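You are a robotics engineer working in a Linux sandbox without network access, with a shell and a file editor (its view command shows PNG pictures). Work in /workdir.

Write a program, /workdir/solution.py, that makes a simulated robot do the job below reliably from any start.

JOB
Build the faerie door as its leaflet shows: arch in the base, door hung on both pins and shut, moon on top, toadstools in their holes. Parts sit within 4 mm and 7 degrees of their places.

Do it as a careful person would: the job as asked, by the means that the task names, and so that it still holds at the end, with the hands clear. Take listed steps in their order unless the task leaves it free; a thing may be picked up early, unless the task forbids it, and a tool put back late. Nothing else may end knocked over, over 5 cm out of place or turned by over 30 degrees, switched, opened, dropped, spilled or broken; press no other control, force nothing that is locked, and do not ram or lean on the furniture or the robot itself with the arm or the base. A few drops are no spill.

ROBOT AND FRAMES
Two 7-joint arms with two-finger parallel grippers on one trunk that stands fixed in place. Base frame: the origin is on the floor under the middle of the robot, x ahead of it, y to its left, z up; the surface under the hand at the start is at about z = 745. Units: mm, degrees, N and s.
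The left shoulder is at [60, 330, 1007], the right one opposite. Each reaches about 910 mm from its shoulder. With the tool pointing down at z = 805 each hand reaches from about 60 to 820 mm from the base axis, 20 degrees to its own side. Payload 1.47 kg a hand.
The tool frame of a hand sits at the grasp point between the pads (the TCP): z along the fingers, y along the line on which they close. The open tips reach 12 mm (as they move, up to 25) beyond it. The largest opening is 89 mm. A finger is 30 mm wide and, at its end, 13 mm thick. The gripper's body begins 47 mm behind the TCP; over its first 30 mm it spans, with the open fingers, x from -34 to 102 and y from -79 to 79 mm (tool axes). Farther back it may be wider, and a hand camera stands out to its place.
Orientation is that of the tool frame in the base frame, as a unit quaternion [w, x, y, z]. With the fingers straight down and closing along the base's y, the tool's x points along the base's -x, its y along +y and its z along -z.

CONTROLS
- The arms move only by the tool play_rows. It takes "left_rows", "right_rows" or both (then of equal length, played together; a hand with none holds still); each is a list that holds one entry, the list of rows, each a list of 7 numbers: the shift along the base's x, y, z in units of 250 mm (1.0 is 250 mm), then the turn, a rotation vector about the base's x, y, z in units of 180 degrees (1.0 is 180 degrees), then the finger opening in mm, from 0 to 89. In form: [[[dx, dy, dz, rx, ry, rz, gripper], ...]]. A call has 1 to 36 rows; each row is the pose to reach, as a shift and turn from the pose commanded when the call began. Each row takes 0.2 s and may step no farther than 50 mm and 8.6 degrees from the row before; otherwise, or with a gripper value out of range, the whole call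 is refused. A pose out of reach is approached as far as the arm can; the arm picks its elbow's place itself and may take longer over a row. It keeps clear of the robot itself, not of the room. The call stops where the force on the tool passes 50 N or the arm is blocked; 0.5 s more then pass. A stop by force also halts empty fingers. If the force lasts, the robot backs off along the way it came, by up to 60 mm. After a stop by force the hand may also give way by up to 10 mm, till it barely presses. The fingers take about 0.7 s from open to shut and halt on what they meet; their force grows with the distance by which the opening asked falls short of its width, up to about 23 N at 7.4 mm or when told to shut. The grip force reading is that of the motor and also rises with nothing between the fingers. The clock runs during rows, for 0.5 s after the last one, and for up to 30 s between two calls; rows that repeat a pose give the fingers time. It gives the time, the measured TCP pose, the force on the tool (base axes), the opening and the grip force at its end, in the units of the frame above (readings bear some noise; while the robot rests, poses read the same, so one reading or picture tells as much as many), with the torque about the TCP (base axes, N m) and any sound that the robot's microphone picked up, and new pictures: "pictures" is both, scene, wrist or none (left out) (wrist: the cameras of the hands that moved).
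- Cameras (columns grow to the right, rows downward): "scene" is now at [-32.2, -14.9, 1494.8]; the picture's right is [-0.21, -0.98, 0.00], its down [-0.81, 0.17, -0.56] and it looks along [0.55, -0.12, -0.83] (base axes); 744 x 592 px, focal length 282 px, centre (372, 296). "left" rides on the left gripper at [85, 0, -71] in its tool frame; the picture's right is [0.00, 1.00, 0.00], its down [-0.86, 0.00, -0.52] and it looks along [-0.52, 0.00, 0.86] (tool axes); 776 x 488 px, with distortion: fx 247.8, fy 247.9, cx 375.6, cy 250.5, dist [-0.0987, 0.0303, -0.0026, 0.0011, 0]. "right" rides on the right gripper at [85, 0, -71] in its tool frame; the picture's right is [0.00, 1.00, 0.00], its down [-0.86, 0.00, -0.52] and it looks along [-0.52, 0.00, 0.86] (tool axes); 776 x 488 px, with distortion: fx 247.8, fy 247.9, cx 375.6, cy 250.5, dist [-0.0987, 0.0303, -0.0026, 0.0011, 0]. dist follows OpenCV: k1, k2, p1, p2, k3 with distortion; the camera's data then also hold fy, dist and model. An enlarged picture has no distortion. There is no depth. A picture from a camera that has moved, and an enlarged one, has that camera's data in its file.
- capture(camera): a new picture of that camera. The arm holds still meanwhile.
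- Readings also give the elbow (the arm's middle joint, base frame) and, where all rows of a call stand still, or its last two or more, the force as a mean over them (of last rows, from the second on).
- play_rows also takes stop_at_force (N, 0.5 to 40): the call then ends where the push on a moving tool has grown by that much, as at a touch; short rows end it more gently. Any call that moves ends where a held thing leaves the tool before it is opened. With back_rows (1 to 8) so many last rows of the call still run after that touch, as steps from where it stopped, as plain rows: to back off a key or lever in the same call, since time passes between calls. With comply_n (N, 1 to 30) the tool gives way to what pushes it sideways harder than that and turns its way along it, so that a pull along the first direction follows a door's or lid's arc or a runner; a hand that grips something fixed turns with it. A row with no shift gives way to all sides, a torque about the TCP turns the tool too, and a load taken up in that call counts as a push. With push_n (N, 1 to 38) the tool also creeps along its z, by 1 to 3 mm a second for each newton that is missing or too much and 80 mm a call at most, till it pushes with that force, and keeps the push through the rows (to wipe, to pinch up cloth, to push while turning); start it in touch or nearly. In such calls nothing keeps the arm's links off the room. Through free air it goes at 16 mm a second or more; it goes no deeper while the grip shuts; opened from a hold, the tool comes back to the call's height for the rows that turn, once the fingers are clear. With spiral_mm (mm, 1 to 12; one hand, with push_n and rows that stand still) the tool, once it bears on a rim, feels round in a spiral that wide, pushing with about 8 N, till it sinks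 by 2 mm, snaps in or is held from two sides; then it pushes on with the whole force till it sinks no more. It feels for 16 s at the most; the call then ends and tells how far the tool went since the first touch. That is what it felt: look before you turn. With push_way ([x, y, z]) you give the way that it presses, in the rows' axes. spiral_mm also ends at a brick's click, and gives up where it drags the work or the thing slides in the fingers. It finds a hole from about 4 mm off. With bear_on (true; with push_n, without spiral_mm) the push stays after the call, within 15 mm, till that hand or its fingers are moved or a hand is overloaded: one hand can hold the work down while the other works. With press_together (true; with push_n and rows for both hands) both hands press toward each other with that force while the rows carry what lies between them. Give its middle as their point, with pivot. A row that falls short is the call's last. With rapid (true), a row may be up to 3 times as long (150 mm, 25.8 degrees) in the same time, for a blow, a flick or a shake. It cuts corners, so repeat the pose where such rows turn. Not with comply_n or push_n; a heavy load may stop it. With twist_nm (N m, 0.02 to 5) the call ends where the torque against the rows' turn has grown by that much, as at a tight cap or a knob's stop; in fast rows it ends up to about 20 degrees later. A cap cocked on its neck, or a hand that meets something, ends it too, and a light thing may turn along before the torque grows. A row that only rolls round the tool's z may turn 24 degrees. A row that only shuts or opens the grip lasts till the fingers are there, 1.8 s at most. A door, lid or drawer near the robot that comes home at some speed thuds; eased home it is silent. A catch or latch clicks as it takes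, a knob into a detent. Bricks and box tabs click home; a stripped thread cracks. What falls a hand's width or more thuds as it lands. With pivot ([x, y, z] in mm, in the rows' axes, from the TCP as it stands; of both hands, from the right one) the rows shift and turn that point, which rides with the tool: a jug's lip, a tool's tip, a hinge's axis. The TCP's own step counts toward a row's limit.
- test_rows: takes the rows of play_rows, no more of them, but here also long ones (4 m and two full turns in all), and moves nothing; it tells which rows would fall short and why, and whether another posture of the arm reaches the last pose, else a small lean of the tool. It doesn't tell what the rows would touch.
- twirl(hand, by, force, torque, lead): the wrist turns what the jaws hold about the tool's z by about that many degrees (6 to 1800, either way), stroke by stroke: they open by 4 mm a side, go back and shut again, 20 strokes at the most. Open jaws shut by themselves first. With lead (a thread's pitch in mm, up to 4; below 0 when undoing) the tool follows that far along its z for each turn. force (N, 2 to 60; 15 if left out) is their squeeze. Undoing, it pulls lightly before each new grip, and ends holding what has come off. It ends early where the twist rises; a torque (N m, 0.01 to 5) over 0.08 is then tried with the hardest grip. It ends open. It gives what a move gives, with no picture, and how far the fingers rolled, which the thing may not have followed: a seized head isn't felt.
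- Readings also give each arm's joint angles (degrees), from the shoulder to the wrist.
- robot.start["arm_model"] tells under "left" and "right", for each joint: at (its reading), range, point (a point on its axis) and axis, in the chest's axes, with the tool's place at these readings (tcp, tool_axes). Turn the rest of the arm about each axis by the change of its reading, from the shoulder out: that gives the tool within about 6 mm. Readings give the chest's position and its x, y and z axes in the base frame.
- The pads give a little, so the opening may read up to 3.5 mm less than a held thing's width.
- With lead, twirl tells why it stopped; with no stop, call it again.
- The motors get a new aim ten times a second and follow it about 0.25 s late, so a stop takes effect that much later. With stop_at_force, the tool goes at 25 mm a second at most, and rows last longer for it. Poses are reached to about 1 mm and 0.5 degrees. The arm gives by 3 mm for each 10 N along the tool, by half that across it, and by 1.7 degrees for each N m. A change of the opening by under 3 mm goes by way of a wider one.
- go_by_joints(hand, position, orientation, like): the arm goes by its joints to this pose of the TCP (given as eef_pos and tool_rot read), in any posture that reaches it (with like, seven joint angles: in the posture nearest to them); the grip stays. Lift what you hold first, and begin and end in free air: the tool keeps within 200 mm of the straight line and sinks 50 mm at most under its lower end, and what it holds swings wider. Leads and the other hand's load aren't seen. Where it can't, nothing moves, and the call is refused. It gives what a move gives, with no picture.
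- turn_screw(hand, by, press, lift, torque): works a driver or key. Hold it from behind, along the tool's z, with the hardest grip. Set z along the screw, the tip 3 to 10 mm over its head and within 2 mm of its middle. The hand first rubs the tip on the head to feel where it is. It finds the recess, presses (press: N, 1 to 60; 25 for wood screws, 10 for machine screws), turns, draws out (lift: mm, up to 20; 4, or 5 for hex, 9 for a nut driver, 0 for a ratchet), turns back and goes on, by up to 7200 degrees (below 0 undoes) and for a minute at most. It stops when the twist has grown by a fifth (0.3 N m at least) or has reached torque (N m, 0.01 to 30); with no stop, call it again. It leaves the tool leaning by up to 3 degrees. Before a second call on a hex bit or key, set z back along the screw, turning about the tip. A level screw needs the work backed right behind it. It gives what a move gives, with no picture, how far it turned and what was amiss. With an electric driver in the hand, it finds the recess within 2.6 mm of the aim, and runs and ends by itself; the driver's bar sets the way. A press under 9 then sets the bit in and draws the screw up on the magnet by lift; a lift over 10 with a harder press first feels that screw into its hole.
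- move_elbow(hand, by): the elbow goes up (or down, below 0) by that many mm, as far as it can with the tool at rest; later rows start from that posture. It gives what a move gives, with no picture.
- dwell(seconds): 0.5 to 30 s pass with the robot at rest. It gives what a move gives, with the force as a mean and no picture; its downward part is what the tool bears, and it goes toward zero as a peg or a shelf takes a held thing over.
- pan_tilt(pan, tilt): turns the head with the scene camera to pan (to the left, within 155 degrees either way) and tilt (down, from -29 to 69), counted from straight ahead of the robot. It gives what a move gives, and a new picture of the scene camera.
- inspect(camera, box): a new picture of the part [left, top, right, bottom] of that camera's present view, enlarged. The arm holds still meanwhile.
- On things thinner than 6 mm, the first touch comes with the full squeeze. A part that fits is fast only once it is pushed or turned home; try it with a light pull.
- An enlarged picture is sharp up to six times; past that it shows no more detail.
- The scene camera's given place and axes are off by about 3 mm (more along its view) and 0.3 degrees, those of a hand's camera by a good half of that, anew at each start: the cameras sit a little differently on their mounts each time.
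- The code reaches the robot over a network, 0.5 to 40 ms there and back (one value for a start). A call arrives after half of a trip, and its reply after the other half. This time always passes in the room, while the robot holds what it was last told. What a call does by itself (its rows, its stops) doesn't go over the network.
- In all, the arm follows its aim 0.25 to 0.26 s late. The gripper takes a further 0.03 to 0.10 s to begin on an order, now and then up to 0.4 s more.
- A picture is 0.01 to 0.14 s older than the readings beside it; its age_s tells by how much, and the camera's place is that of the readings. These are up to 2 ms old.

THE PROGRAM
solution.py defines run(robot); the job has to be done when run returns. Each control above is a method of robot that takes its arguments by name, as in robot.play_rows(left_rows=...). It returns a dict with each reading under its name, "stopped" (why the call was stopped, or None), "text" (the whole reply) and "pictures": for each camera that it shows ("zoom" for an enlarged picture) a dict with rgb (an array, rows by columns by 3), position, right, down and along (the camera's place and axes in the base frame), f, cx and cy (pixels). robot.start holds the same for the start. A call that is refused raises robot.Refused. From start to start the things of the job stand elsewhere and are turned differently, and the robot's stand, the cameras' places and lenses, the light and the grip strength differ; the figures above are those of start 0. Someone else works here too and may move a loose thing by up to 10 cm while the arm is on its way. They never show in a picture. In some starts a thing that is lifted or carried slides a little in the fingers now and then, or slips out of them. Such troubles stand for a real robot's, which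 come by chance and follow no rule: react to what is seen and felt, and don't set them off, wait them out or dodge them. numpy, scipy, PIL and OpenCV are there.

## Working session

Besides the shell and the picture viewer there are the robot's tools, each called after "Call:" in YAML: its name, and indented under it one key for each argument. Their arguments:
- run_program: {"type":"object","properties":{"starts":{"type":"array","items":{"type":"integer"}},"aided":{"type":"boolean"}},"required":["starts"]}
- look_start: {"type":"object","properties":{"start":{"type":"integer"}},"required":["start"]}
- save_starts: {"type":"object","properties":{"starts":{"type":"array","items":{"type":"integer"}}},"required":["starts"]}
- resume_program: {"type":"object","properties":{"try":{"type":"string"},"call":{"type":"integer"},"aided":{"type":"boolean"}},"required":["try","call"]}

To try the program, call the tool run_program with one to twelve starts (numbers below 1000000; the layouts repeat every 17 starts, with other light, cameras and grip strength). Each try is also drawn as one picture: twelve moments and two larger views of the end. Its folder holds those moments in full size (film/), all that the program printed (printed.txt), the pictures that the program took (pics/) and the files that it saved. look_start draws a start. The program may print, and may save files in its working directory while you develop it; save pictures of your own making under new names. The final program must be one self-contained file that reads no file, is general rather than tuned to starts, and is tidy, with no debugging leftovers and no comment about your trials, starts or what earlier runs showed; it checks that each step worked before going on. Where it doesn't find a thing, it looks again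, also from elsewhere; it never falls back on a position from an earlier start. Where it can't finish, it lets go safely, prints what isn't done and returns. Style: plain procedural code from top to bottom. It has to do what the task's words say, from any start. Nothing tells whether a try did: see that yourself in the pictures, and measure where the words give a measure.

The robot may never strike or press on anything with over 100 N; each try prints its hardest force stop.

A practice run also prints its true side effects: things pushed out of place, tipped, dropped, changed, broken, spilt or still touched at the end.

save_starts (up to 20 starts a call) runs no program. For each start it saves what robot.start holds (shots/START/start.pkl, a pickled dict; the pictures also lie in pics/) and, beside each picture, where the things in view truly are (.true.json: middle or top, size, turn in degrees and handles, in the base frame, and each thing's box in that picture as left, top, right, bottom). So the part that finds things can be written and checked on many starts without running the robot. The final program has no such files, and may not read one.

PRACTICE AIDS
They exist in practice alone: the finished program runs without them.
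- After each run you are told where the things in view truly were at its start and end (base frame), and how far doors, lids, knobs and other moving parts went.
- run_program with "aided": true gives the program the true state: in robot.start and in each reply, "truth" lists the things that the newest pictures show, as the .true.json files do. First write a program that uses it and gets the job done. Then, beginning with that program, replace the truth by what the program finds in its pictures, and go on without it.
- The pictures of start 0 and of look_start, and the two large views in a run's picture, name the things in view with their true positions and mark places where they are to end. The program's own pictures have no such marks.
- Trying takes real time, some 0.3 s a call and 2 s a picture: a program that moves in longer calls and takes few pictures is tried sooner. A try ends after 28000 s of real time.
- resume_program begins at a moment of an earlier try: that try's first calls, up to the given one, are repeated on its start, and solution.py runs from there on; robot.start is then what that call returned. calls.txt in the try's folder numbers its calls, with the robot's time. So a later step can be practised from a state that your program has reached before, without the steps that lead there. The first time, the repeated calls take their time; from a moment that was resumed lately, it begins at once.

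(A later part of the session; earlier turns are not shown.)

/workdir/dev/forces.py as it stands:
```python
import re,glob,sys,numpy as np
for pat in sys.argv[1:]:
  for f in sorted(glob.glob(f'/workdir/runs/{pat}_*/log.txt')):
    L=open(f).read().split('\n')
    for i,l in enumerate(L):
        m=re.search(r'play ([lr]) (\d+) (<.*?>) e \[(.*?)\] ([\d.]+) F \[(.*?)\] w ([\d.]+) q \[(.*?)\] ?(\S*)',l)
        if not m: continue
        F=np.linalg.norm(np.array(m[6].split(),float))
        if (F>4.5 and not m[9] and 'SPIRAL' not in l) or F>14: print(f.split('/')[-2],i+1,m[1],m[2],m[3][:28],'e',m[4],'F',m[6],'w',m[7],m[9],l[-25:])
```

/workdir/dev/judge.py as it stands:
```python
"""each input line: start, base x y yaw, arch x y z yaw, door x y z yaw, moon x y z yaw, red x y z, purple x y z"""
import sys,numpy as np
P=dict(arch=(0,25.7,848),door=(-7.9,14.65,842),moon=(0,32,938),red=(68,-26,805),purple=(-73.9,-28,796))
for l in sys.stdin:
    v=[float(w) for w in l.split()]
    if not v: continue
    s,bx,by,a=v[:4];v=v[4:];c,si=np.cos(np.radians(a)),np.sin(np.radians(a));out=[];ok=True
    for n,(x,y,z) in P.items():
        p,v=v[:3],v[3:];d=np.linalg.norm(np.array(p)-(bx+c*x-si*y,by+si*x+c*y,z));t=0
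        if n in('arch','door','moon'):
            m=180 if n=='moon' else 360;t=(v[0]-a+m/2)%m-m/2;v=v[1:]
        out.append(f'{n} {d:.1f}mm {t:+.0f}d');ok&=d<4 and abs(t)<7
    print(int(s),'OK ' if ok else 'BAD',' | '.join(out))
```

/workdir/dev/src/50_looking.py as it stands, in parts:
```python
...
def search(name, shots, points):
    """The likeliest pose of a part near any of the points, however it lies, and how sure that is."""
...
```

Call:
run_program:
  starts: [94,95,96,97,98,99,101,102,103,104,105,106]

```text
start 94: the program ran to its end; ended at 651 s after 292 calls; force stops 0; side effects: none; picture: runs/032_start94/film.png
truly, at the start (base frame, mm): mossy base middle [633.0, -77.0, 768.0], turned -22.0 degrees; stone arch middle [582.0, 199.0, 835.0], turned -90.0 degrees; teal faerie door middle [473.0, 207.0, 810.0], turned -90.0 degrees; gold moon topper middle [343.0, 49.0, 763.0], turned 48.0 degrees; red toadstool middle [444.0, 106.0, 792.0], turned 72.0 degrees; purple toadstool middle [353.0, -148.0, 774.0], turned -32.0 degrees; faerie door project board middle [519.0, 69.0, 755.0], turned -90.0 degrees; folded green t-shirt middle [507.0, 506.0, 776.0], turned -89.0 degrees; folded green t-shirt middle [517.0, 510.0, 755.0], turned -91.0 degrees; purple t-shirt middle [531.0, -438.0, 783.0]; door leaflet middle [807.0, 267.0, 878.0], turned -96.0 degrees; laundry tray middle [527.0, -430.0, 772.0], turned -90.0 degrees
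truly, at the end (base frame, mm): mossy base middle [633.0, -77.0, 768.0], turned -22.0 degrees; stone arch middle [642.0, -53.0, 848.0], turned -22.0 degrees; teal faerie door middle [631.0, -60.0, 842.0], turned -21.0 degrees; gold moon topper middle [644.0, -47.0, 938.0], turned 158.0 degrees; red toadstool middle [687.0, -126.0, 805.0], turned 74.0 degrees; purple toadstool middle [554.0, -77.0, 796.0], turned -35.0 degrees; folded green t-shirt middle [507.0, 506.0, 776.0], turned -89.0 degrees; purple t-shirt middle [531.0, -438.0, 783.0]; folded green t-shirt middle [517.0, 510.0, 755.0], turned -91.0 degrees
moon: the moon left the fingers
The faerie door is built.
calls 292 pics 116 clock 650.7 real 535

start 95: the program ran to its end; ended at 549 s after 250 calls; force stops 0; side effects: none; picture: runs/032_start95/film.png
truly, at the start (base frame, mm): mossy base middle [571.0, -259.0, 768.0], turned -26.0 degrees; stone arch middle [530.0, 40.0, 835.0], turned -90.0 degrees; teal faerie door middle [422.0, 48.0, 810.0], turned -90.0 degrees; gold moon topper middle [442.0, -49.0, 772.0], turned 76.0 degrees; red toadstool middle [307.0, -134.0, 783.0], turned -164.0 degrees; purple toadstool middle [391.0, -312.0, 783.0], turned -21.0 degrees; purple t-shirt middle [481.0, -588.0, 783.0]; laundry tray middle [477.0, -580.0, 772.0], turned -90.0 degrees; faerie door project board middle [467.0, -90.0, 755.0], turned -90.0 degrees; door leaflet middle [779.0, 113.0, 878.0], turned -95.0 degrees
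truly, at the end (base frame, mm): mossy base middle [571.0, -259.0, 768.0], turned -26.0 degrees; stone arch middle [582.0, -237.0, 848.0], turned -26.0 degrees; teal faerie door middle [571.0, -243.0, 842.0], turned -25.0 degrees; gold moon topper middle [585.0, -231.0, 938.0], turned 154.0 degrees; red toadstool middle [622.0, -312.0, 805.0], turned 109.0 degrees; purple toadstool middle [493.0, -253.0, 796.0], turned -21.0 degrees; folded green t-shirt middle [457.0, 355.0, 776.0], turned -89.0 degrees; folded green t-shirt middle [467.0, 360.0, 755.0], turned -91.0 degrees; half moon middle [422.0, 553.0, 751.0], turned -65.0 degrees; sign letter a middle [337.0, 547.0, 751.0], turned -70.0 degrees
The faerie door is built.
calls 250 pics 102 clock 548.5 real 470

start 96: the program ran to its end; ended at 511 s after 244 calls; force stops 0; side effects: none; picture: runs/032_start96/film.png
truly, at the start (base frame, mm): mossy base middle [480.0, -65.0, 768.0], turned -134.0 degrees; stone arch middle [484.0, 213.0, 835.0], turned -92.0 degrees; teal faerie door middle [376.0, 225.0, 810.0], turned -92.0 degrees; gold moon topper middle [307.0, 163.0, 772.0], turned -128.0 degrees; red toadstool middle [322.0, -233.0, 783.0], turned 139.0 degrees; purple toadstool middle [408.0, 138.0, 783.0], turned 166.0 degrees; faerie door project board middle [416.0, 85.0, 755.0], turned -92.0 degrees; purple t-shirt middle [431.0, -438.0, 783.0]; laundry tray middle [427.0, -430.0, 772.0], turned -90.0 degrees
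truly, at the end (base frame, mm): mossy base middle [480.0, -65.0, 768.0], turned -134.0 degrees; stone arch middle [497.0, -83.0, 848.0], turned -134.0 degrees; teal faerie door middle [495.0, -70.0, 842.0], turned -133.0 degrees; gold moon topper middle [502.0, -87.0, 938.0], turned -133.0 degrees; red toadstool middle [413.0, -95.0, 805.0], turned -137.0 degrees; purple toadstool middle [510.0, 8.0, 796.0], turned 166.0 degrees; purple t-shirt middle [431.0, -438.0, 783.0]; folded green t-shirt middle [407.0, 505.0, 776.0], turned -89.0 degrees; laundry tray middle [427.0, -430.0, 772.0], turned -90.0 degrees; folded green t-shirt middle [417.0, 510.0, 755.0], turned -91.0 degrees
The faerie door is built.
calls 244 pics 104 clock 510.8 real 450

start 97: the program ran to its end; ended at 501 s after 254 calls; force stops 0; side effects: none; picture: runs/032_start97/film.png
truly, at the start (base frame, mm): mossy base middle [506.0, -314.0, 768.0], turned -147.0 degrees; stone arch middle [594.0, 11.0, 835.0], turned -97.0 degrees; teal faerie door middle [487.0, 33.0, 810.0], turned -97.0 degrees; gold moon topper middle [496.0, -68.0, 772.0], turned -113.0 degrees; red toadstool middle [346.0, -216.0, 783.0], turned 123.0 degrees; purple toadstool middle [378.0, -92.0, 783.0], turned 131.0 degrees; faerie door project board middle [514.0, -110.0, 755.0], turned -97.0 degrees; purple t-shirt middle [531.0, -588.0, 783.0]; laundry tray middle [527.0, -580.0, 772.0], turned -90.0 degrees; door leaflet middle [843.0, 126.0, 878.0], turned -93.0 degrees; folded green t-shirt middle [507.0, 356.0, 776.0], turned -89.0 degrees
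truly, at the end (base frame, mm): mossy base middle [506.0, -314.0, 768.0], turned -147.0 degrees; stone arch middle [520.0, -334.0, 848.0], turned -147.0 degrees; teal faerie door middle [521.0, -321.0, 842.0], turned -146.0 degrees; gold moon topper middle [523.0, -340.0, 938.0], turned -146.0 degrees; red toadstool middle [434.0, -329.0, 805.0], turned 159.0 degrees; purple toadstool middle [552.0, -249.0, 796.0], turned 127.0 degrees; folded green t-shirt middle [507.0, 356.0, 776.0], turned -89.0 degrees; folded green t-shirt middle [517.0, 360.0, 755.0], turned -91.0 degrees; sign letter a middle [387.0, 547.0, 751.0], turned -70.0 degrees
The faerie door is built.
calls 254 pics 108 clock 501.2 real 456

start 98: the program ran to its end; ended at 560 s after 255 calls; force stops 0; side effects: none; picture: runs/032_start98/film.png
truly, at the start (base frame, mm): mossy base middle [481.0, -158.0, 768.0], turned 161.0 degrees; stone arch middle [513.0, 103.0, 835.0], turned -94.0 degrees; teal faerie door middle [405.0, 119.0, 810.0], turned -94.0 degrees; gold moon topper middle [620.0, 96.0, 763.0], turned -90.0 degrees; red toadstool middle [305.0, -9.0, 792.0], turned -121.0 degrees; purple toadstool middle [365.0, -344.0, 774.0], turned -115.0 degrees; faerie door project board middle [440.0, -22.0, 755.0], turned -94.0 degrees; purple t-shirt middle [481.0, -538.0, 783.0]; laundry tray middle [477.0, -530.0, 772.0], turned -90.0 degrees; folded green t-shirt middle [457.0, 405.0, 776.0], turned -89.0 degrees; door leaflet middle [770.0, 159.0, 878.0], turned -97.0 degrees; folded green t-shirt middle [467.0, 410.0, 755.0], turned -91.0 degrees
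truly, at the end (base frame, mm): mossy base middle [481.0, -158.0, 768.0], turned 161.0 degrees; stone arch middle [472.0, -181.0, 848.0], turned 161.0 degrees; teal faerie door middle [483.0, -174.0, 842.0], turned 162.0 degrees; gold moon topper middle [470.0, -187.0, 938.0], turned -19.0 degrees; red toadstool middle [426.0, -111.0, 805.0], turned -123.0 degrees; purple toadstool middle [560.0, -155.0, 796.0], turned -112.0 degrees; folded green t-shirt middle [457.0, 405.0, 776.0], turned -89.0 degrees; folded green t-shirt middle [467.0, 410.0, 755.0], turned -91.0 degrees
The faerie door is built.
calls 255 pics 99 clock 559.8 real 465

start 99: the program ran to its end; ended at 593 s after 271 calls; force stops 0; side effects: none; picture: runs/032_start99/film.png
truly, at the start (base frame, mm): mossy base middle [544.0, -176.0, 768.0], turned -7.0 degrees; stone arch middle [480.0, 90.0, 835.0], turned -90.0 degrees; teal faerie door middle [372.0, 98.0, 810.0], turned -90.0 degrees; gold moon topper middle [251.0, -76.0, 763.0], turned 58.0 degrees; red toadstool middle [503.0, -50.0, 792.0], turned -34.0 degrees; purple toadstool middle [390.0, 16.0, 783.0], turned 121.0 degrees; purple t-shirt middle [431.0, -538.0, 783.0]; laundry tray middle [427.0, -530.0, 772.0], turned -90.0 degrees; faerie door project board middle [417.0, -40.0, 755.0], turned -90.0 degrees; door leaflet middle [732.0, 179.0, 878.0], turned -86.0 degrees
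truly, at the end (base frame, mm): mossy base middle [544.0, -176.0, 768.0], turned -7.0 degrees; stone arch middle [548.0, -152.0, 848.0], turned -7.0 degrees; teal faerie door middle [539.0, -161.0, 842.0], turned -6.0 degrees; gold moon topper middle [548.0, -146.0, 938.0], turned 173.0 degrees; red toadstool middle [609.0, -211.0, 805.0], turned -25.0 degrees; purple toadstool middle [469.0, -196.0, 796.0], turned 117.0 degrees; folded green t-shirt middle [407.0, 405.0, 776.0], turned -89.0 degrees; folded green t-shirt middle [417.0, 410.0, 755.0], turned -91.0 degrees; purple t-shirt middle [431.0, -538.0, 783.0]
The faerie door is built.
calls 271 pics 106 clock 592.6 real 520

start 101: the program ran to its end; ended at 600 s after 260 calls; force stops 0; side effects: none; picture: runs/032_start101/film.png
truly, at the start (base frame, mm): mossy base middle [511.0, -66.0, 768.0], turned -172.0 degrees; stone arch middle [478.0, 102.0, 835.0], turned -90.0 degrees; teal faerie door middle [370.0, 111.0, 810.0], turned -90.0 degrees; gold moon topper middle [344.0, -332.0, 763.0], turned -19.0 degrees; red toadstool middle [301.0, -32.0, 792.0], turned 170.0 degrees; purple toadstool middle [236.0, -282.0, 774.0], turned 96.0 degrees; purple t-shirt middle [431.0, -538.0, 783.0]; laundry tray middle [427.0, -530.0, 772.0], turned -90.0 degrees; faerie door project board middle [414.0, -28.0, 755.0], turned -90.0 degrees; folded green t-shirt middle [407.0, 405.0, 776.0], turned -89.0 degrees; door leaflet middle [745.0, 173.0, 878.0], turned -90.0 degrees; folded green t-shirt middle [417.0, 409.0, 755.0], turned -91.0 degrees
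truly, at the end (base frame, mm): mossy base middle [511.0, -66.0, 768.0], turned -172.0 degrees; stone arch middle [514.0, -90.0, 848.0], turned -172.0 degrees; teal faerie door middle [520.0, -79.0, 842.0], turned -171.0 degrees; gold moon topper middle [515.0, -97.0, 938.0], turned 8.0 degrees; red toadstool middle [438.0, -49.0, 805.0], turned 171.0 degrees; purple toadstool middle [580.0, -27.0, 796.0], turned 116.0 degrees; folded green t-shirt middle [407.0, 405.0, 776.0], turned -89.0 degrees; folded green t-shirt middle [417.0, 409.0, 755.0], turned -91.0 degrees; purple t-shirt middle [431.0, -538.0, 783.0]
purple: the purple is not where it was
The faerie door is built.
calls 260 pics 103 clock 599.5 real 490

start 102: the program ran to its end; ended at 606 s after 266 calls; force stops 0; side effects: none; picture: runs/032_start102/film.png
truly, at the start (base frame, mm): mossy base middle [449.0, -344.0, 768.0], turned -12.0 degrees; stone arch middle [502.0, -11.0, 835.0], turned -98.0 degrees; teal faerie door middle [396.0, 12.0, 810.0], turned -98.0 degrees; gold moon topper middle [492.0, -106.0, 772.0], turned -176.0 degrees; red toadstool middle [359.0, -208.0, 792.0], turned 141.0 degrees; purple toadstool middle [344.0, -21.0, 783.0], turned -62.0 degrees; purple t-shirt middle [431.0, -588.0, 783.0]; faerie door project board middle [420.0, -131.0, 755.0], turned -98.0 degrees; laundry tray middle [427.0, -580.0, 772.0], turned -90.0 degrees; door leaflet middle [715.0, 87.0, 878.0], turned -90.0 degrees
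truly, at the end (base frame, mm): mossy base middle [449.0, -344.0, 768.0], turned -12.0 degrees; stone arch middle [454.0, -320.0, 848.0], turned -12.0 degrees; teal faerie door middle [444.0, -329.0, 842.0], turned -11.0 degrees; gold moon topper middle [456.0, -314.0, 938.0], turned 169.0 degrees; red toadstool middle [511.0, -384.0, 805.0], turned 138.0 degrees; purple toadstool middle [370.0, -358.0, 796.0], turned -56.0 degrees; folded green t-shirt middle [407.0, 355.0, 776.0], turned -89.0 degrees; folded green t-shirt middle [417.0, 359.0, 755.0], turned -91.0 degrees; half moon middle [372.0, 553.0, 751.0], turned -65.0 degrees
The faerie door is built.
calls 266 pics 109 clock 606.1 real 530

start 103: the program ran to its end; ended at 552 s after 256 calls; force stops 0; side effects: none; picture: runs/032_start103/film.png
truly, at the start (base frame, mm): mossy base middle [437.0, -92.0, 768.0], turned -81.0 degrees; stone arch middle [490.0, 109.0, 835.0], turned -90.0 degrees; teal faerie door middle [382.0, 118.0, 810.0], turned -90.0 degrees; gold moon topper middle [247.0, -91.0, 763.0], turned 95.0 degrees; red toadstool middle [327.0, 129.0, 792.0], turned -171.0 degrees; purple toadstool middle [435.0, -266.0, 774.0], turned -134.0 degrees; faerie door project board middle [426.0, -20.0, 755.0], turned -90.0 degrees; purple t-shirt middle [431.0, -488.0, 783.0]; laundry tray middle [427.0, -480.0, 772.0], turned -90.0 degrees
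truly, at the end (base frame, mm): mossy base middle [437.0, -92.0, 768.0], turned -81.0 degrees; stone arch middle [461.0, -88.0, 848.0], turned -81.0 degrees; teal faerie door middle [450.0, -82.0, 842.0], turned -80.0 degrees; gold moon topper middle [467.0, -87.0, 938.0], turned 100.0 degrees; red toadstool middle [422.0, -164.0, 805.0], turned -166.0 degrees; purple toadstool middle [396.0, -24.0, 796.0], turned -133.0 degrees; folded green t-shirt middle [407.0, 455.0, 776.0], turned -89.0 degrees; folded green t-shirt middle [417.0, 460.0, 755.0], turned -91.0 degrees; purple t-shirt middle [431.0, -488.0, 783.0]; laundry tray middle [427.0, -480.0, 772.0], turned -90.0 degrees
The faerie door is built.
calls 256 pics 106 clock 552.0 real 461

start 104: the program ran to its end; ended at 814 s after 344 calls; force stops 0; side effects: none; picture: runs/032_start104/film.png
truly, at the start (base frame, mm): mossy base middle [494.0, -282.0, 768.0], turned -96.0 degrees; stone arch middle [539.0, -56.0, 835.0], turned -96.0 degrees; teal faerie door middle [432.0, -36.0, 810.0], turned -96.0 degrees; gold moon topper middle [594.0, -32.0, 772.0], turned 75.0 degrees; red toadstool middle [315.0, -289.0, 792.0], turned 171.0 degrees; purple toadstool middle [614.0, -152.0, 774.0], turned -153.0 degrees; purple t-shirt middle [481.0, -638.0, 783.0]; laundry tray middle [477.0, -630.0, 772.0], turned -90.0 degrees; faerie door project board middle [461.0, -178.0, 755.0], turned -96.0 degrees
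truly, at the end (base frame, mm): mossy base middle [494.0, -282.0, 768.0], turned -96.0 degrees; stone arch middle [518.0, -285.0, 848.0], turned -96.0 degrees; teal faerie door middle [509.0, -276.0, 842.0], turned -96.0 degrees; gold moon topper middle [525.0, -286.0, 938.0], turned 84.0 degrees; red toadstool middle [459.0, -347.0, 805.0], turned 88.0 degrees; purple toadstool middle [473.0, -205.0, 796.0], turned -130.0 degrees; folded green t-shirt middle [457.0, 305.0, 776.0], turned -89.0 degrees; folded green t-shirt middle [467.0, 309.0, 755.0], turned -91.0 degrees; half moon middle [422.0, 503.0, 751.0], turned -65.0 degrees; sign letter a middle [337.0, 497.0, 751.0], turned -70.0 degrees
purple: the purple is not where it was
purple: the purple left the fingers
The faerie door is built.
calls 344 pics 134 clock 813.9 real 669

start 105: the program ran to its end; ended at 728 s after 326 calls; force stops 0; side effects: none; picture: runs/032_start105/film.png
truly, at the start (base frame, mm): mossy base middle [504.0, -144.0, 768.0], turned 127.0 degrees; stone arch middle [486.0, 98.0, 835.0], turned -90.0 degrees; teal faerie door middle [378.0, 105.0, 810.0], turned -90.0 degrees; gold moon topper middle [235.0, -71.0, 763.0], turned 49.0 degrees; red toadstool middle [326.0, -48.0, 792.0], turned 18.0 degrees; purple toadstool middle [311.0, 36.0, 783.0], turned 171.0 degrees; faerie door project board middle [424.0, -32.0, 755.0], turned -90.0 degrees; folded green t-shirt middle [407.0, 405.0, 776.0], turned -89.0 degrees; door leaflet middle [737.0, 160.0, 878.0], turned -90.0 degrees; folded green t-shirt middle [417.0, 410.0, 755.0], turned -91.0 degrees; purple t-shirt middle [431.0, -538.0, 783.0]; laundry tray middle [427.0, -530.0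, 772.0], turned -90.0 degrees
truly, at the end (base frame, mm): mossy base middle [504.0, -144.0, 768.0], turned 127.0 degrees; stone arch middle [484.0, -159.0, 848.0], turned 127.0 degrees; teal faerie door middle [497.0, -158.0, 842.0], turned 127.0 degrees; gold moon topper middle [478.0, -163.0, 938.0], turned 126.0 degrees; red toadstool middle [484.0, -73.0, 805.0], turned 20.0 degrees; purple toadstool middle [571.0, -186.0, 796.0], turned 172.0 degrees; folded green t-shirt middle [407.0, 405.0, 776.0], turned -89.0 degrees; folded green t-shirt middle [417.0, 410.0, 755.0], turned -91.0 degrees; purple t-shirt middle [431.0, -538.0, 783.0]
arch: the arch left the fingers
The faerie door is built.
calls 326 pics 142 clock 727.9 real 610

start 106: the program ran to its end; ended at 610 s after 297 calls; force stops 0; side effects: none; picture: runs/032_start106/film.png
truly, at the start (base frame, mm): mossy base middle [560.0, -49.0, 768.0], turned -9.0 degrees; stone arch middle [531.0, 184.0, 835.0], turned -90.0 degrees; teal faerie door middle [423.0, 192.0, 810.0], turned -90.0 degrees; gold moon topper middle [463.0, 115.0, 772.0], turned -39.0 degrees; red toadstool middle [462.0, -211.0, 783.0], turned -55.0 degrees; purple toadstool middle [292.0, -29.0, 774.0], turned -140.0 degrees; purple t-shirt middle [481.0, -438.0, 783.0]; faerie door project board middle [468.0, 54.0, 755.0], turned -90.0 degrees; laundry tray middle [477.0, -430.0, 772.0], turned -90.0 degrees
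truly, at the end (base frame, mm): mossy base middle [560.0, -49.0, 768.0], turned -9.0 degrees; stone arch middle [564.0, -25.0, 848.0], turned -8.0 degrees; teal faerie door middle [555.0, -34.0, 842.0], turned -8.0 degrees; gold moon topper middle [565.0, -19.0, 938.0], turned -8.0 degrees; red toadstool middle [624.0, -86.0, 805.0], turned -56.0 degrees; purple toadstool middle [483.0, -66.0, 796.0], turned -136.0 degrees; folded green t-shirt middle [457.0, 505.0, 776.0], turned -89.0 degrees; purple t-shirt middle [481.0, -438.0, 783.0]; folded green t-shirt middle [467.0, 510.0, 755.0], turned -91.0 degrees; laundry tray middle [477.0, -430.0, 772.0], turned -90.0 degrees
arch: the arch left the fingers
The faerie door is built.
calls 297 pics 117 clock 609.9 real 519
```

```bash
cd /workdir && python3 dev/judge.py <<'E'
94 633 -77 -22 642 -53 848 -22 631 -60 842 -21 644 -47 938 158 687 -126 805 554 -77 796
95 571 -259 -26 582 -237 848 -26 571 -243 842 -25 585 -231 938 154 622 -312 805 493 -253 796
96 480 -65 -134 497 -83 848 -134 495 -70 842 -133 502 -87 938 -133 413 -95 805 510 8 796
97 506 -314 -147 520 -334 848 -147 521 -321 842 -146 523 -340 938 -146 434 -329 805 552 -249 796
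98 481 -158 161 472 -181 848 161 483 -174 842 162 470 -187 938 -19 426 -111 805 560 -155 796
99 544 -176 -7 548 -152 848 -7 539 -161 842 -6 548 -146 938 173 609 -211 805 469 -196 796
101 511 -66 -172 514 -90 848 -172 520 -79 842 -171 515 -97 938 8 438 -49 805 580 -27 796
102 449 -344 -12 454 -320 848 -12 444 -329 842 -11 456 -314 938 169 511 -384 805 370 -358 796
103 437 -92 -81 461 -88 848 -81 450 -82 842 -80 467 -87 938 100 422 -164 805 396 -24 796
104 494 -282 -96 518 -285 848 -96 509 -276 842 -96 525 -286 938 84 459 -347 805 473 -205 796
105 504 -144 127 484 -159 848 127 497 -158 842 127 478 -163 938 126 484 -73 805 571 -186 796
106 560 -49 -9 564 -25 848 -8 555 -34 842 -8 565 -19 938 -8 624 -86 805 483 -66 796
E
python3 dev/forces.py 032; python3 dev/stat.py 032 520; grep -h HEARD runs/032_*/log.txt | sort | uniq -c | head
```

```text
94 OK  arch 0.7mm +0d | door 0.5mm +1d | moon 1.0mm +0d | red 0.9mm +0d | purple 1.7mm +0d
95 OK  arch 1.1mm +0d | door 0.9mm +1d | moon 0.8mm +0d | red 1.3mm +0d | purple 1.4mm +0d
96 OK  arch 1.5mm +0d | door 1.1mm +1d | moon 1.0mm +1d | red 1.4mm +0d | purple 1.3mm +0d
97 OK  arch 1.6mm +0d | door 1.1mm +1d | moon 0.9mm +1d | red 0.8mm +0d | purple 1.5mm +0d
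98 OK  arch 1.4mm +0d | door 0.8mm +1d | moon 1.4mm +0d | red 0.9mm +0d | purple 0.6mm +0d
99 OK  arch 1.7mm +0d | door 1.2mm +1d | moon 1.8mm +0d | red 1.1mm +0d | purple 2.1mm +0d
101 OK  arch 1.6mm +0d | door 1.0mm +1d | moon 0.8mm +0d | red 2.2mm +0d | purple 1.0mm +0d
102 OK  arch 1.2mm +0d | door 1.0mm +1d | moon 1.3mm +1d | red 1.0mm +0d | purple 2.2mm +0d
103 OK  arch 1.4mm +0d | door 0.3mm +1d | moon 1.6mm +1d | red 0.8mm +0d | purple 1.9mm +0d
104 OK  arch 1.6mm +0d | door 0.5mm +0d | moon 1.1mm +0d | red 2.0mm +0d | purple 1.1mm +0d
105 OK  arch 0.7mm +0d | door 1.1mm +0d | moon 0.5mm -1d | red 1.1mm +0d | purple 0.2mm +0d
106 OK  arch 1.4mm +1d | door 0.9mm +1d | moon 1.6mm +1d | red 1.1mm +0d | purple 1.0mm +0d
032_start101 survey |arch:l(0,0,0) ok[2.5] |door:l(0,0,0) ok[2.5] shut_door |moon:r(2,20,180) ok[2.] |red:r(0,0,0) ok[2.7] |purple:l(0,0,180) !!the purple is not where it was |purple:r(0,40,180) ok[2.5] left[]
032_start102 survey |arch:r(0,0,0) MISS[17.] ok[17.3 S-14.4] |door:r(0,0,0) ok[1.9] shut_door |moon:r(2,0,180) ok[2.5] |red:r(0,-10,0) ok[2.6] |purple:r(0,10,180) ok[2.5] left[]
032_start103 survey |arch:l(0,0,0) MISS[15.5] ok[2.6] |door:l(0,0,0) ok[3.4] shut_door |moon:l(2,0,180) ok[2.4] |red:r(0,0,180) ok[2.5] |purple:r(0,0,180) ok[3.] left[]
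032_start104 survey |arch:r(0,0,0) slid(7mm,0d) ok[2.8] |door:r(0,0,0) ok[2.5] shut_door |moon:r(2,0,0) ok[2.1] |red:r(0,10,0) slid(3mm,2d) slid(3mm,3d) ok[2.9] |purple:r(0,0,0) !!the purple is not where it was |purple:r(0,-30,180) !!the purple left the fingers survey |purple:r(1,-90,180) toboard slid(3mm,4d) ok[4.8] |purple:l(0,-50,0) ok[2.3] left[]
032_start105 survey |arch:l(0,0,0) !!the arch left the fingers survey |arch:r(0,0,0) slid(6mm,0d) slid(3mm,1d) ok[6.3 5.8] |door:r(0,0,0) ok[2.5] shut_door |moon:l(2,0,180) slid(4mm,3d) MISS[10.8] ok[2.8] |red:r(0,0,180) MISS[15.3] ok[14.6 S-12.5] |purple:r(0,0,0) ok[2.4] left[red] left[red] left[red]
032_start106 survey |arch:l(0,0,0) !!the arch left the fingers survey |arch:l(0,-10,0) slid(6mm,0d) ok[2.3] |door:l(0,0,0) slid(16mm,1d) slid(16mm,2d) ok[2.9] shut_door |moon:l(2,0,180) slid(4mm,1d) ok[2.9] |red:r(0,0,0) ok[3.2] |purple:r(0,0,180) ok[2.7] left[]
032_start94 survey |arch:l(0,-20,0) MISS[15.3] ok[2.8] |door:l(0,0,0) ok[3.5] shut_door |moon:r(2,0,180) !!the moon left the fingers survey |moon:r(2,-80,0) ok[2.3] |red:r(0,0,180) slid(5mm,4d) slid(6mm,4d) ok[3.5] |purple:r(0,0,0) ok[3.] left[]
032_start95 survey |arch:r(0,0,0) ok[2.2] |door:r(0,0,0) slid(5mm,0d) ok[2.6] shut_door |moon:r(2,0,180) ok[2.2] |red:r(0,-10,0) slid(4mm,4d) ok[2.5] |purple:r(0,0,180) ok[3.1] left[]
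032_start96 survey |arch:l(0,0,0) ok[2.9] |door:l(0,0,0) slid(6mm,0d) ok[2.1] shut_door |moon:r(2,0,0) ok[2.2] |red:r(0,-10,0) ok[3.] |purple:r(0,0,0) slid(3mm,3d) ok[1.8] left[]
032_start97 survey |arch:r(0,0,0) slid(20mm,0d) slid(20mm,0d) ok[2.6] |door:r(0,0,0) ok[3.] shut_door |moon:r(2,0,180) MISS[11.3] ok[9.8 11.2 2.1] |red:r(0,-10,0) ok[2.9] |purple:r(0,0,180) ok[3.1] left[]
032_start98 survey |arch:l(0,0,0) ok[2.3] |door:r(0,0,0) ok[2.7] shut_door |moon:l(2,0,0) ok[2.6] |red:r(0,0,0) ok[2.4] |purple:r(0,-10,0) ok[2.3] left[]
032_start99 survey |arch:r(0,0,0) slid(3mm,0d) ok[5.1 5.1] |door:r(0,0,0) ok[2.4] shut_door |moon:l(1,0,180) ok[2.8] |red:r(0,0,0) slid(3mm,1d) slid(4mm,3d) ok[1.] |purple:r(0,0,180) slid(3mm,3d) ok[2.5] left[]
      1 153  317s    HEARD heard: thud
      1 202  403s    HEARD heard: thud
      1 206  392s    HEARD heard: thud
      1 224  440s    HEARD heard: thud
```

```bash
cd /workdir && grep -n "hold " runs/032_start97/log.txt | head -5 | cut -c1-200; grep -n "hold door" runs/032_start106/log.txt | cut -c1-200; tail -42 runs/032_start105/log.txt | grep -v play | cut -c1-200; echo; grep -h "hold " runs/03[12]_*/log.txt | python3 -c "
import sys,re,numpy as np
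for l in sys.stdin:
    m=re.search(r'shift \[(.*?)\]',l);s=np.array(m[1].split(),float)
    if np.linalg.norm(s)>5: print(l.strip()[:170])
"
```

```text
59: 57  117s    hold arch #17 [0.79, 0.53] shift [-0.2 -0.2 19.9] turn [-0.2  0.   0.2] [0.36, 0.79] 
65: 63  141s     hold arch #21 [0.71, 0.63] shift [ 0.5  0.6 19.9] turn [-0.2  0.1 -0.3] [0.34, 0.79] 
69: 69  148s     hold arch #24 [0.75, 0.65] shift [ 0.2 -0.1  0. ] turn [ 0.1  0.  -0.1] [0.79, 0.79] 
75: 76  159s     hold arch #27 [0.71, 0.69] shift [-0.5  0.3  0.2] turn [-0.1 -0.2  0.1] [0.79, 0.79] 
108: 97  198s    hold door #35 [0.56, 0.55] shift [ 0.8 -1.  -2.1] turn [ 0.1 -0.2  0.3] [0.64, 0.64] 
152:130  257s    hold door #45 [0.64, 0.6] shift [ 0.6 -1.3 15.7] turn [ 0.6 -0.5  1.1] [0.31, 0.5] 
158:137  283s     hold door #49 [0.67, 0.62] shift [-4.3  4.3 15.9] turn [-2.  -0.  -1.4] [0.4, 0.83] 
161:142  288s     hold door #52 [0.67, 0.71] shift [ 0.1  0.1 -0.3] turn [-0.  -0.1 -0. ] [0.81, 0.81] 
164:147  293s     hold door #55 [0.68, 0.65] shift [0.1 0.  0.3] turn [0. 0. 0.] [0.75, 0.76] 
168:152  300s     hold door #58 [0.63, 0.72] shift [ 0.8 -0.1  0. ] turn [0.1 0.2 0. ] [0.75, 0.75] 
307  572s   measure red [#133,#134,#135] <478.6,-72.8,767.0 yaw126.7 z(0.058,0.001,1.00)> sure 0.55 moved [4.4 2.5] 
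307  572s   measure purple [#133,#134,#135] <569.4,-186.8,766.1 yaw-92.8 z(0.033,0.025,1.00)> sure 0.58 moved [0.1 0.2] 
307  572s  unfinished -> [red]
307  572s  fit_part red 
307  572s   locate red 
312  582s    measure base [#136,#137] <503.8,-142.4,753.7 yaw127.0 z(-0.000,0.000,1.00)> sure 0.72 moved [0.7 0.1] 
312  582s    measure base [#136,#137] <503.8,-142.4,753.7 yaw127.0 z(-0.000,0.000,1.00)> sure 0.72 moved [0.7 0.1] 
312  582s    measure red [#136,#137] <483.0,-72.0,765.3 yaw126.7 z(0.001,-0.004,1.00)> sure 0.85 moved [4.8 3.3] 
312  582s    measure red [#136,#137] <483.0,-73.0,891.5 yaw126.8 z(0.001,0.011,-1.00)> sure 0.51 moved [4.6 3.5] 
312  582s   locate -> True
312  582s  fit_part -> True
312  582s  unfinished 
319  597s   measure base [#138,#139,#140] <504.1,-143.3,753.7 yaw127.1 z(-0.000,0.000,1.00)> sure 0.59 moved [1. 0.] 
319  597s   measure base [#138,#139,#140] <504.1,-143.3,753.7 yaw127.1 z(-0.000,0.000,1.00)> sure 0.59 moved [1. 0.] 
319  597s   measure arch [#138,#139,#140] <478.3,-163.2,767.1 yaw127.1 z(0.004,-0.000,1.00)> sure 0.65 moved [0.1 0.1] 
319  597s   measure door [#138,#139,#140] <489.9,-157.9,785.9 yaw126.5 z(-0.003,-0.001,1.00)> sure 0.63 moved [2.2 1. ] 
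319  597s   door_angle -> 0.57 (0.0s)
319  598s   measure moon [#138,#139,#140] <478.8,-164.0,920.0 yaw-53.3 z(0.005,0.007,1.00)> sure 0.50 moved [0.1 0.3] 
319  598s   measure red [#138,#139,#140] <478.5,-73.0,767.0 yaw126.7 z(0.060,-0.001,1.00)> sure 0.53 moved [5.  3.4] 
319  598s   measure purple [#138,#139,#140] <568.8,-187.3,766.1 yaw-92.8 z(0.044,0.032,1.00)> sure 0.56 moved [0.5 0.8] 
319  598s  unfinished -> [red]
319  598s  fit_part red 
319  598s   locate red 
324  608s    measure base [#141,#142] <503.9,-142.9,753.7 yaw126.9 z(-0.000,0.000,1.00)> sure 0.67 moved [0.5 0.2] 
324  608s    measure base [#141,#142] <503.9,-142.9,753.7 yaw126.9 z(-0.000,0.000,1.00)> sure 0.67 moved [0.5 0.2] 
324  608s    measure red [#141,#142] <483.3,-72.5,765.2 yaw126.8 z(-0.002,-0.003,1.00)> sure 0.85 moved [5.1 3.5] 
324  608s    measure red [#141,#142] <483.1,-73.5,891.4 yaw126.8 z(0.000,0.013,-1.00)> sure 0.52 moved [4.6 3.5] 
324  608s   locate -> True
324  608s  fit_part -> True
326  610s  END arch <-0.3,32.6,13.4 yaw0.0 z(-0.003,-0.003,1.00)>
326  610s  END door <-2.7,-12.4,18.8 yaw-0.6 z(0.004,0.006,1.00)>
326  610s  END moon <-0.5,0.6,152.9 yaw179.6 z(0.005,-0.005,1.00)>
326  610s  END red <68.7,-25.7,11.5 yaw-0.1 z(-0.002,0.003,1.00)>
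326  610s  END purple <-74.1,-25.1,12.3 yaw140.1 z(-0.002,-0.054,1.00)>

92  218s     hold door #36 [0.5, 0.6] shift [15.2 -1.1 26.4] turn [0.7 6.8 0.3] [0.16, 0.72]
97  173s     hold door #36 [0.8, 0.78] shift [-2.5 -1.2 19.1] turn [ 0.9 -0.4 -0.7] [0.38, 0.84]
103  206s     hold door #36 [0.72, 0.79] shift [-1.7 -1.5  5.9] turn [ 0.7 -0.2  0.2] [0.83, 0.83, 0.21]
64  146s     hold arch #21 [0.76, 0.7] shift [-2.1  0.5  7.2] turn [-0.2 -0.1  0.1] [0.76, 0.76]
91  187s     hold arch #31 [0.69, 0.65] shift [-1.7 -0.7  6.4] turn [ 0.1 -0.2 -0.1] [0.78, 0.77]
96  189s     hold arch #31 [0.77, 0.74] shift [-1.4  2.4  5.9] turn [ 0.1 -0.3  0.3] [0.65, 0.65]
130  257s    hold door #45 [0.64, 0.6] shift [ 0.6 -1.3 15.7] turn [ 0.6 -0.5  1.1] [0.31, 0.5]
137  283s     hold door #49 [0.67, 0.62] shift [-4.3  4.3 15.9] turn [-2.  -0.  -1.4] [0.4, 0.83]
218  424s    hold red #84 [0.6, 0.68] shift [ 5.1  0.2 -1.2] turn [-0.8  4.1  0. ] [0.48, 0.48]
225  447s     hold red #88 [0.73, 0.67] shift [-5.6 -0.2  0.4] turn [-0.2 -4.   0.1] [0.6, 0.59]
95  226s     hold door #36 [0.93, 0.62] shift [-1.2 -1.   5.5] turn [ 0.5 -0.4  0.2] [0.78, 0.78]
57  117s    hold arch #17 [0.79, 0.53] shift [-0.2 -0.2 19.9] turn [-0.2  0.   0.2] [0.36, 0.79]
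63  141s     hold arch #21 [0.71, 0.63] shift [ 0.5  0.6 19.9] turn [-0.2  0.1 -0.3] [0.34, 0.79]
```

```bash
cd /workdir && cat dev/src/10_geometry.py dev/src/20_shapes.py
```

```text
"""Builds the faerie door: arch, door, moon, toadstools, in the leaflet's order.

Every part has a shape model. Parts are found by colour, measured by fitting the model's
edges to pictures, and measured again in the hand just before they are lowered into place.
Poses are 4 x 4 matrices in the base frame; lengths are in mm and angles in degrees.
"""
from functools import lru_cache
from itertools import product

import cv2
import numpy as np
from scipy.spatial import ConvexHull
from scipy.spatial.transform import Rotation

X, Y, Z = np.eye(3)
RANDOM = np.random.default_rng(0)


# ---------------------------------------------------------------- poses

def turn(axis, degrees=1.0):
    return cv2.Rodrigues(np.asarray(axis, float) * np.radians(degrees))[0]


def turn_vector(R):
    return Rotation.from_matrix(R).as_rotvec(degrees=True)


def pose(p=(0, 0, 0), R=np.eye(3)):
    T = np.eye(4)
    T[:3, :3], T[:3, 3] = R, p
    return T


def inverse(T):
    return pose(-T[:3, :3].T @ T[:3, 3], T[:3, :3].T)


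def apply(T, points):
    return np.asarray(points, float) @ T[:3, :3].T + T[:3, 3]


def shifted(T, by):
    return pose(T[:3, 3] + by, T[:3, :3])


def upright(T):
    return pose(T[:3, 3], turn(Z, np.degrees(np.arctan2(T[1, 0], T[0, 0]))))


def between(A, B, share):
    spin = turn(turn_vector(B[:3, :3] @ A[:3, :3].T), share)
    return pose(A[:3, 3] + share * (B[:3, 3] - A[:3, 3]), spin @ A[:3, :3])


def unit(v):
    return v / (np.linalg.norm(v, axis=-1, keepdims=True) + 1e-12)


def angle(a, b):
    return np.degrees(np.arccos(np.clip(unit(a) @ unit(b), -1, 1)))


def apart(A, B):
    """Distance and angle between two poses."""
    return np.linalg.norm(A[:3, 3] - B[:3, 3]), np.linalg.norm(turn_vector(A[:3, :3] @ B[:3, :3].T))


# ---------------------------------------------------------------- shape models

PAINTS = ['plain', 'stone', 'teal', 'gold', 'red', 'purple', 'moss', 'wood', 'iron', 'cream', 'paper', 'ink', 'table']


def solid(points, paint='plain'):
    """A convex piece."""
    hull = ConvexHull(np.array(points, float))
    planes = hull.equations[np.unique(hull.equations.round(3) + 0.0, axis=0, return_index=True)[1]]
    return dict(hull=hull, planes=planes, paint=PAINTS.index(paint))


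def block(xs, ys, zs, paint='plain'):
    return solid(list(product(xs, ys, zs)), paint)


def slab(outline, ys, paint):
    """An outline in x and z, drawn out along y."""
    return solid([(x, y, z) for x, z in outline for y in ys], paint)


def arc(x, y, radius, first=0, last=360, sides=16):
    a = np.radians(np.linspace(first, last, sides + 1))
    return np.c_[np.cos(a), np.sin(a)] * radius + (x, y)


def lathe(x, y, profile, paint, sides=16):
    """A profile of (radius, z), turned about an upright axis."""
    return solid([(u, v, z) for r, z in profile for u, v in arc(x, y, r, sides=sides)[:-1]], paint)


def band(outer, inner, half, bevel, paint):
    """The strip between two lines in x and z, 2 * half thick, with bevelled edges."""
    sections = [[(x, side * y, z) for p, q in (ends, ends[::-1]) for side in (-1, 1)
                 for (x, z), y in ((p, half - bevel), (p + (q - p) * min(bevel / np.linalg.norm(q - p), 0.3), half))]
                for ends in np.stack([outer, inner], axis=1)]
    return [solid(a + b, paint) for a, b in zip(sections, sections[1:])]


def oblong(x, y, width, depth):
    return np.array([(-1, -1), (1, -1), (1, 1), (-1, 1), (-1, -1)]) * (width / 2, depth / 2) + (x, y)


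def patch(outline, z, paint):
    """Edges round a hole or spot (outline anticlockwise) in a level face of the given paint."""
    points = np.array([(x, y, z) for x, y in outline])
    return [(a, b, Z, Z, np.cross(Z, unit(b - a)), PAINTS.index(paint)) for a, b in zip(points, points[1:])]


def gaps(shape, points):
    """About how far each point lies outside a shape; below 0 inside it."""
    beyond = points @ shape['planes'][:, :3].T + shape['planes'][:, 3]
    return np.maximum.reduceat(beyond, shape['starts'], axis=1).min(axis=1)


def least_gap(shape, T, points, most=30.0):
    """The smallest gap between a shape at T and any of the points, counted up to most."""
    local = apply(inverse(T), points)
    near = ((local > shape['box'][0] - most) & (local < shape['box'][1] + most)).all(axis=1)
    return min(most, gaps(shape, local[near]).min()) if near.any() else most


def make_shape(solids, patches=(), step=2.0, skin_step=4.0):
    """Joins convex pieces, and spreads sample points over their skin and along their edges."""
    shape = dict(planes=np.vstack([s['planes'] for s in solids]), solids=solids,
                 starts=np.cumsum([0] + [len(s['planes']) for s in solids[:-1]]),
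                 corners=np.vstack([s['hull'].points for s in solids]))
    edges, skin = [], []
    for piece in solids:
        hull = piece['hull']
        normals, facets = hull.equations[:, :3], hull.points[hull.simplices]
        for i, k in product(range(len(normals)), range(3)):
            j = hull.neighbors[i, k]
            if j > i and normals[i] @ normals[j] < 0.9999:
                a, b = np.delete(facets[i], k, axis=0)
                edges.append((a, b, normals[i], normals[j], unit(normals[i] + normals[j]), piece['paint']))
        areas = np.linalg.norm(np.cross(facets[:, 1] - facets[:, 0], facets[:, 2] - facets[:, 0]), axis=1)
        pick = RANDOM.choice(len(areas), int(hull.area / skin_step ** 2) + 1, p=areas / areas.sum())
        points = np.einsum('ni,nij->nj', RANDOM.dirichlet([1, 1, 1], len(pick)), facets[pick])
        skin.append(np.c_[points, normals[pick], np.full(len(pick), piece['paint'])])
    samples = []
    for a, b, n1, n2, out, paint in edges + list(patches):
        count = max(1, round(np.linalg.norm(b - a) / step))
        samples += [[*(a + (b - a) * (i + 0.5) / count), *unit(b - a), *n1, *n2, *out, paint] for i in range(count)]
    samples, skin = np.array(samples), RANDOM.permutation(np.vstack(skin))
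    at, n1, n2 = samples[:, :3], samples[:, 6:9], samples[:, 9:12]
    bare = (gaps(shape, at + 0.1 * n1 - 0.05 * n2) > 0) & (gaps(shape, at + 0.1 * n2 - 0.05 * n1) > 0)
    shape['edges'] = samples[bare | (n1 == n2).all(axis=1)]
    shape['skin'] = skin[gaps(shape, skin[:, :3] + 0.1 * skin[:, 3:6]) > 0]
    shape['box'] = shape['corners'].min(axis=0), shape['corners'].max(axis=0)
    shape['points'] = np.vstack([np.unique(shape['corners'].round(1), axis=0),
                                 RANDOM.permutation(shape['edges'])[:400, :3], shape['skin'][:300, :3]])
    shape['paint'] = solids[0]['paint']
    shape['middle'] = shape['skin'][shape['skin'][:, 6] == shape['paint'], :3].mean(axis=0)
    shape['radius'] = np.linalg.norm(shape['corners'] - shape['middle'], axis=1).max()
    return shape


# In a part's own frame x points to the right, y to the back and z up from its foot.
HINGE_ON_ARCH = np.array([-47.0, -16.45, 18])
HINGE_ON_DOOR = np.array([-47.1, -4.1, 0])


def arch_shape():
    x, y, _ = HINGE_ON_ARCH
    outer, inner = ([(r, 0), *arc(0, 94.3, r, 0, 180, 14), (-r, 0)] for r in (56, 34.1))
    solids = band(outer, inner, 8, 1, 'stone')
    solids += [block((-8.8, 8.8), (-8, 8), (148, 153), 'stone'), block((-2.4, 2.4), (-2.4, 2.4), (153, 161.5), 'iron')]
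    for ledge, tip in ((36, 47.1), (86, 101.2)):
        solids += [block((x - 4.4, x + 4.4), (y - 4.3, -8), (ledge - 4.3, ledge), 'iron'),
                   lathe(x, y, [(1.9, ledge), (1.9, tip - 2), (0.7, tip)], 'iron', 8)]
    return make_shape(solids)


def door_shape():
    x, y, _ = HINGE_ON_DOOR
    solids = [slab([(-37, 0), (37, 0), *arc(0, 76, 37, 0, 180, 12)], (-2.9, 2.9), 'teal')]
    for z in (22, 72):
        solids += [block((x + 4, 8), (-5, -2.9), (z - 3, z + 3), 'iron'),
                   lathe(x, y, [(5.95, z - 4), (5.95, z + 4)], 'iron')]
    knob = lathe(27.1, 48, [(5, 9), (5, 12), (3, 13)], 'gold', 12)['hull'].points
    return make_shape(solids + [solid(knob @ turn(X, 90).T, 'gold')], step=1.5, skin_step=2)


def moon_shape():
    solids = band(arc(0, 29.85, 20.05, 164, 376, 14), arc(0, 39.1, 18.4, 189, 351, 14), 5.5, 0.8, 'gold')
    return make_shape(solids + [block((-8.95, 8.95), (-6.95, 6.95), (0, 10.9), 'gold')], step=1, skin_step=2)


def toadstool_shape(paint, radius, stem, neck, rim, top):
    cap = [(0.93 * radius, neck), *arc(0, rim, (radius, top - rim), 0, 78, 6), (0.1, top)]
    stalk = [(stem - 0.8, 0), (stem, 0.8), (stem, neck)]
    shape = make_shape([lathe(0, 0, cap, paint, 24), lathe(0, 0, stalk, 'cream', 12)], step=1.5, skin_step=2.5)
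    return dict(shape, round=True)


def base_shape():
    left = [(-49.7, -65.8), (-82.6, -57.2), (-89, -51.5), (-100.7, -11.6), (-96.1, 37.7), (-91.2, 46.2), (-71, 63)]
    right = [(51.8, -66.7), (86.6, -54), (91.1, -47.5), (99.9, -8), (94.6, 40.8), (92, 47.3), (70, 63.9)]
    solids = [solid([(k * x, k * y, z) for x, y in half + [(0, -61.8), (0, 68)] for k, z in layers], paint)
              for paint, layers in (('moss', ((1, 13), (1, 27), (0.985, 28))), ('plain', ((1, 0), (1, 13))))
              for half in (left, right)]
    holes = [oblong(-45, 32, 23.2, 17.3), oblong(45, 32, 23.2, 17.3), arc(-73.9, -28, 5.8), arc(68, -26, 7.6)]
    stones = [arc(-0.1, -2, (22.9, 12.7), sides=9), arc(-12.1, -29.9, (16.1, 8.95), sides=9),
              arc(13.9, -45.9, (13.4, 7.45), sides=9)]
    patches = [e for hole in holes for e in patch(hole, 27.2, 'moss')]
    patches += [e for stone in stones for e in patch(stone, 28.8, 'moss')]
    return make_shape(solids, patches, step=3, skin_step=8)


def board_shape():
    racks = [((-198, -62), (53, 87)), ((-158, -96.5), (-56, -43.7)), ((-158, -96.5), (-36.4, -24.3)),
             ((75, 195), (-112, -78.4))]
    solids = [block((-230, 230), (-140, 140), (0, 9), 'wood')] + [block(xs, ys, (9, 21), 'wood') for xs, ys in racks]
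    holes = [arc(100, -95.2, 7.8), arc(170, -95.2, 5.9)]
    shape = make_shape(solids, [e for hole in holes for e in patch(hole, 21, 'wood')], step=5, skin_step=16)
    around = [(x, y, 0, *Z, PAINTS.index('table')) for x in range(-275, 276, 10) for y in range(-185, 186, 10)
              if abs(x) > 235 or abs(y) > 145]
    return dict(shape, skin=RANDOM.permutation(np.vstack([shape['skin'], around])), backdrop=True)


def leaflet_shape():
    """The leaning sheet on its stand, with its darkest prints."""
    sheet = pose((0, -91, 2), turn(X, -27))
    prints = [((-192, -105), (180, 208)), ((62, 188), (22, 106)), ((-75, 22), (16, 46)), ((-55, -6), (46, 104)),
              ((35, 68), (192, 230))]
    solids = [slab([(-210, 0), (210, 0), (-210, 298), (210, 298)], (0, 4), 'paper')]
    solids += [block(us, (-0.3, 0), vs, 'ink') for us, vs in prints]
    solids = [solid(apply(sheet, piece['hull'].points), PAINTS[piece['paint']]) for piece in solids]
    stand = solid([(x, y, z) for x in (-205, 205) for y, z in ((-86, 0), (97, 0), (46, 255))])
    shape = make_shape(solids + [stand], step=8, skin_step=12)
    front = shape['skin'][shape['skin'][:, 3:6] @ sheet[:3, 1] < -0.9]
    ink = front[front[:, 6] == PAINTS.index('ink')]
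    return dict(shape, skin=RANDOM.permutation(np.vstack([front] + [ink] * 4)))


def tray_shape():
    """The laundry tray, and the shirt heaped in it."""
    tub = [(x, y, z) for inset, z in ((10, 0), (0, 55)) for x, y in oblong(0, 0, 230 - inset, 300 - inset)]
    shirt = lathe(8, 8, [(92, 55), (80, 85), (45, 115)], 'purple')
    shape = make_shape([solid(tub, 'cream'), shirt], step=8, skin_step=14)
    return dict(shape, edges=shape['edges'][shape['edges'][:, 15] == shape['paint']])


SHAPES = dict(arch=arch_shape(), door=door_shape(), moon=moon_shape(), base=base_shape(), board=board_shape(),
              red=toadstool_shape('red', 24, 7, 58.3, 62.7, 76),
              purple=toadstool_shape('purple', 18, 5.2, 44.6, 48, 58.3), leaflet=leaflet_shape(), tray=tray_shape())
ARM_LINK = make_shape([lathe(0, 0, [(65, -50), (65, 400)], 'plain', 8)], step=500, skin_step=200)

# Room to keep out of. The table, the clutter to the left of the board and the space over things not yet found are
# placed by the board, and the wall by the tray; the bounds (the far left, the robot's stands) are in the base frame.
ZONES = dict(table=[block((-900, 900), (-900, 900), (-300, 0))], unknown=[block((-330, 330), (-600, 600), (0, 190))],
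             clutter=[block((-300, 300), (325, 900), (0, 55))], wall=[block((-500, 1500), (-900, -540), (0, 2000))],
             bounds=[block((-500, 1500), (540, 900), (0, 2000))]
             + [lathe(x, y, [(r, 0), (r, top)], 'plain', 8)
                for x, y, r, top in ((60, 330, 85, 1100), (60, -330, 85, 1100), (-20, 0, 70, 1600))])
SHAPES.update({name: make_shape(solids, step=500, skin_step=200) for name, solids in ZONES.items()})


def fingertip(opening):
    """How far the fingertips reach beyond the TCP; they swing on links."""
    return np.sqrt(55 ** 2 - (opening / 2 - 9) ** 2) - 30.3


@lru_cache(maxsize=None)
def hand_shape(opening):
    """Fingers, links, body, wrist and camera, in the tool frame."""
    tip, solids = fingertip(opening), []
    for side in (-1, 1):
        y = side * (opening / 2 + np.array([0, 6, 13, 16, 31]))
        pad = [(-16, tip - 40), (16, tip - 40), (16, tip - 2.5), (13.5, tip), (-13.5, tip), (-16, tip - 2.5)]
        solids += [slab(pad, y[[0, 1]], 'plain'), block((-10, 10), y[[1, 2]], (tip - 40, tip - 7)),
                   solid([(x, v, tip + z) for x in (-15, 15) for v, z in
                          ((y[0], -40), (y[3], -40), (y[4], -60), (y[4], -68), (y[0], -68))])]
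    solids += [block((-32, 34), (-54, 54), (-150, -47)), block((-9, 9), (-86, 86), (-100, -43)),
               block((-60, -32), (-20, 20), (-150, -78)), lathe(0, 0, [(48, -250), (48, -150)], 'plain', 8),
               slab([(70, -74), (98, -61), (108, -88), (34, -140), (34, -110)], (-15, 15), 'plain')]
    return make_shape(solids, step=6, skin_step=14)
```

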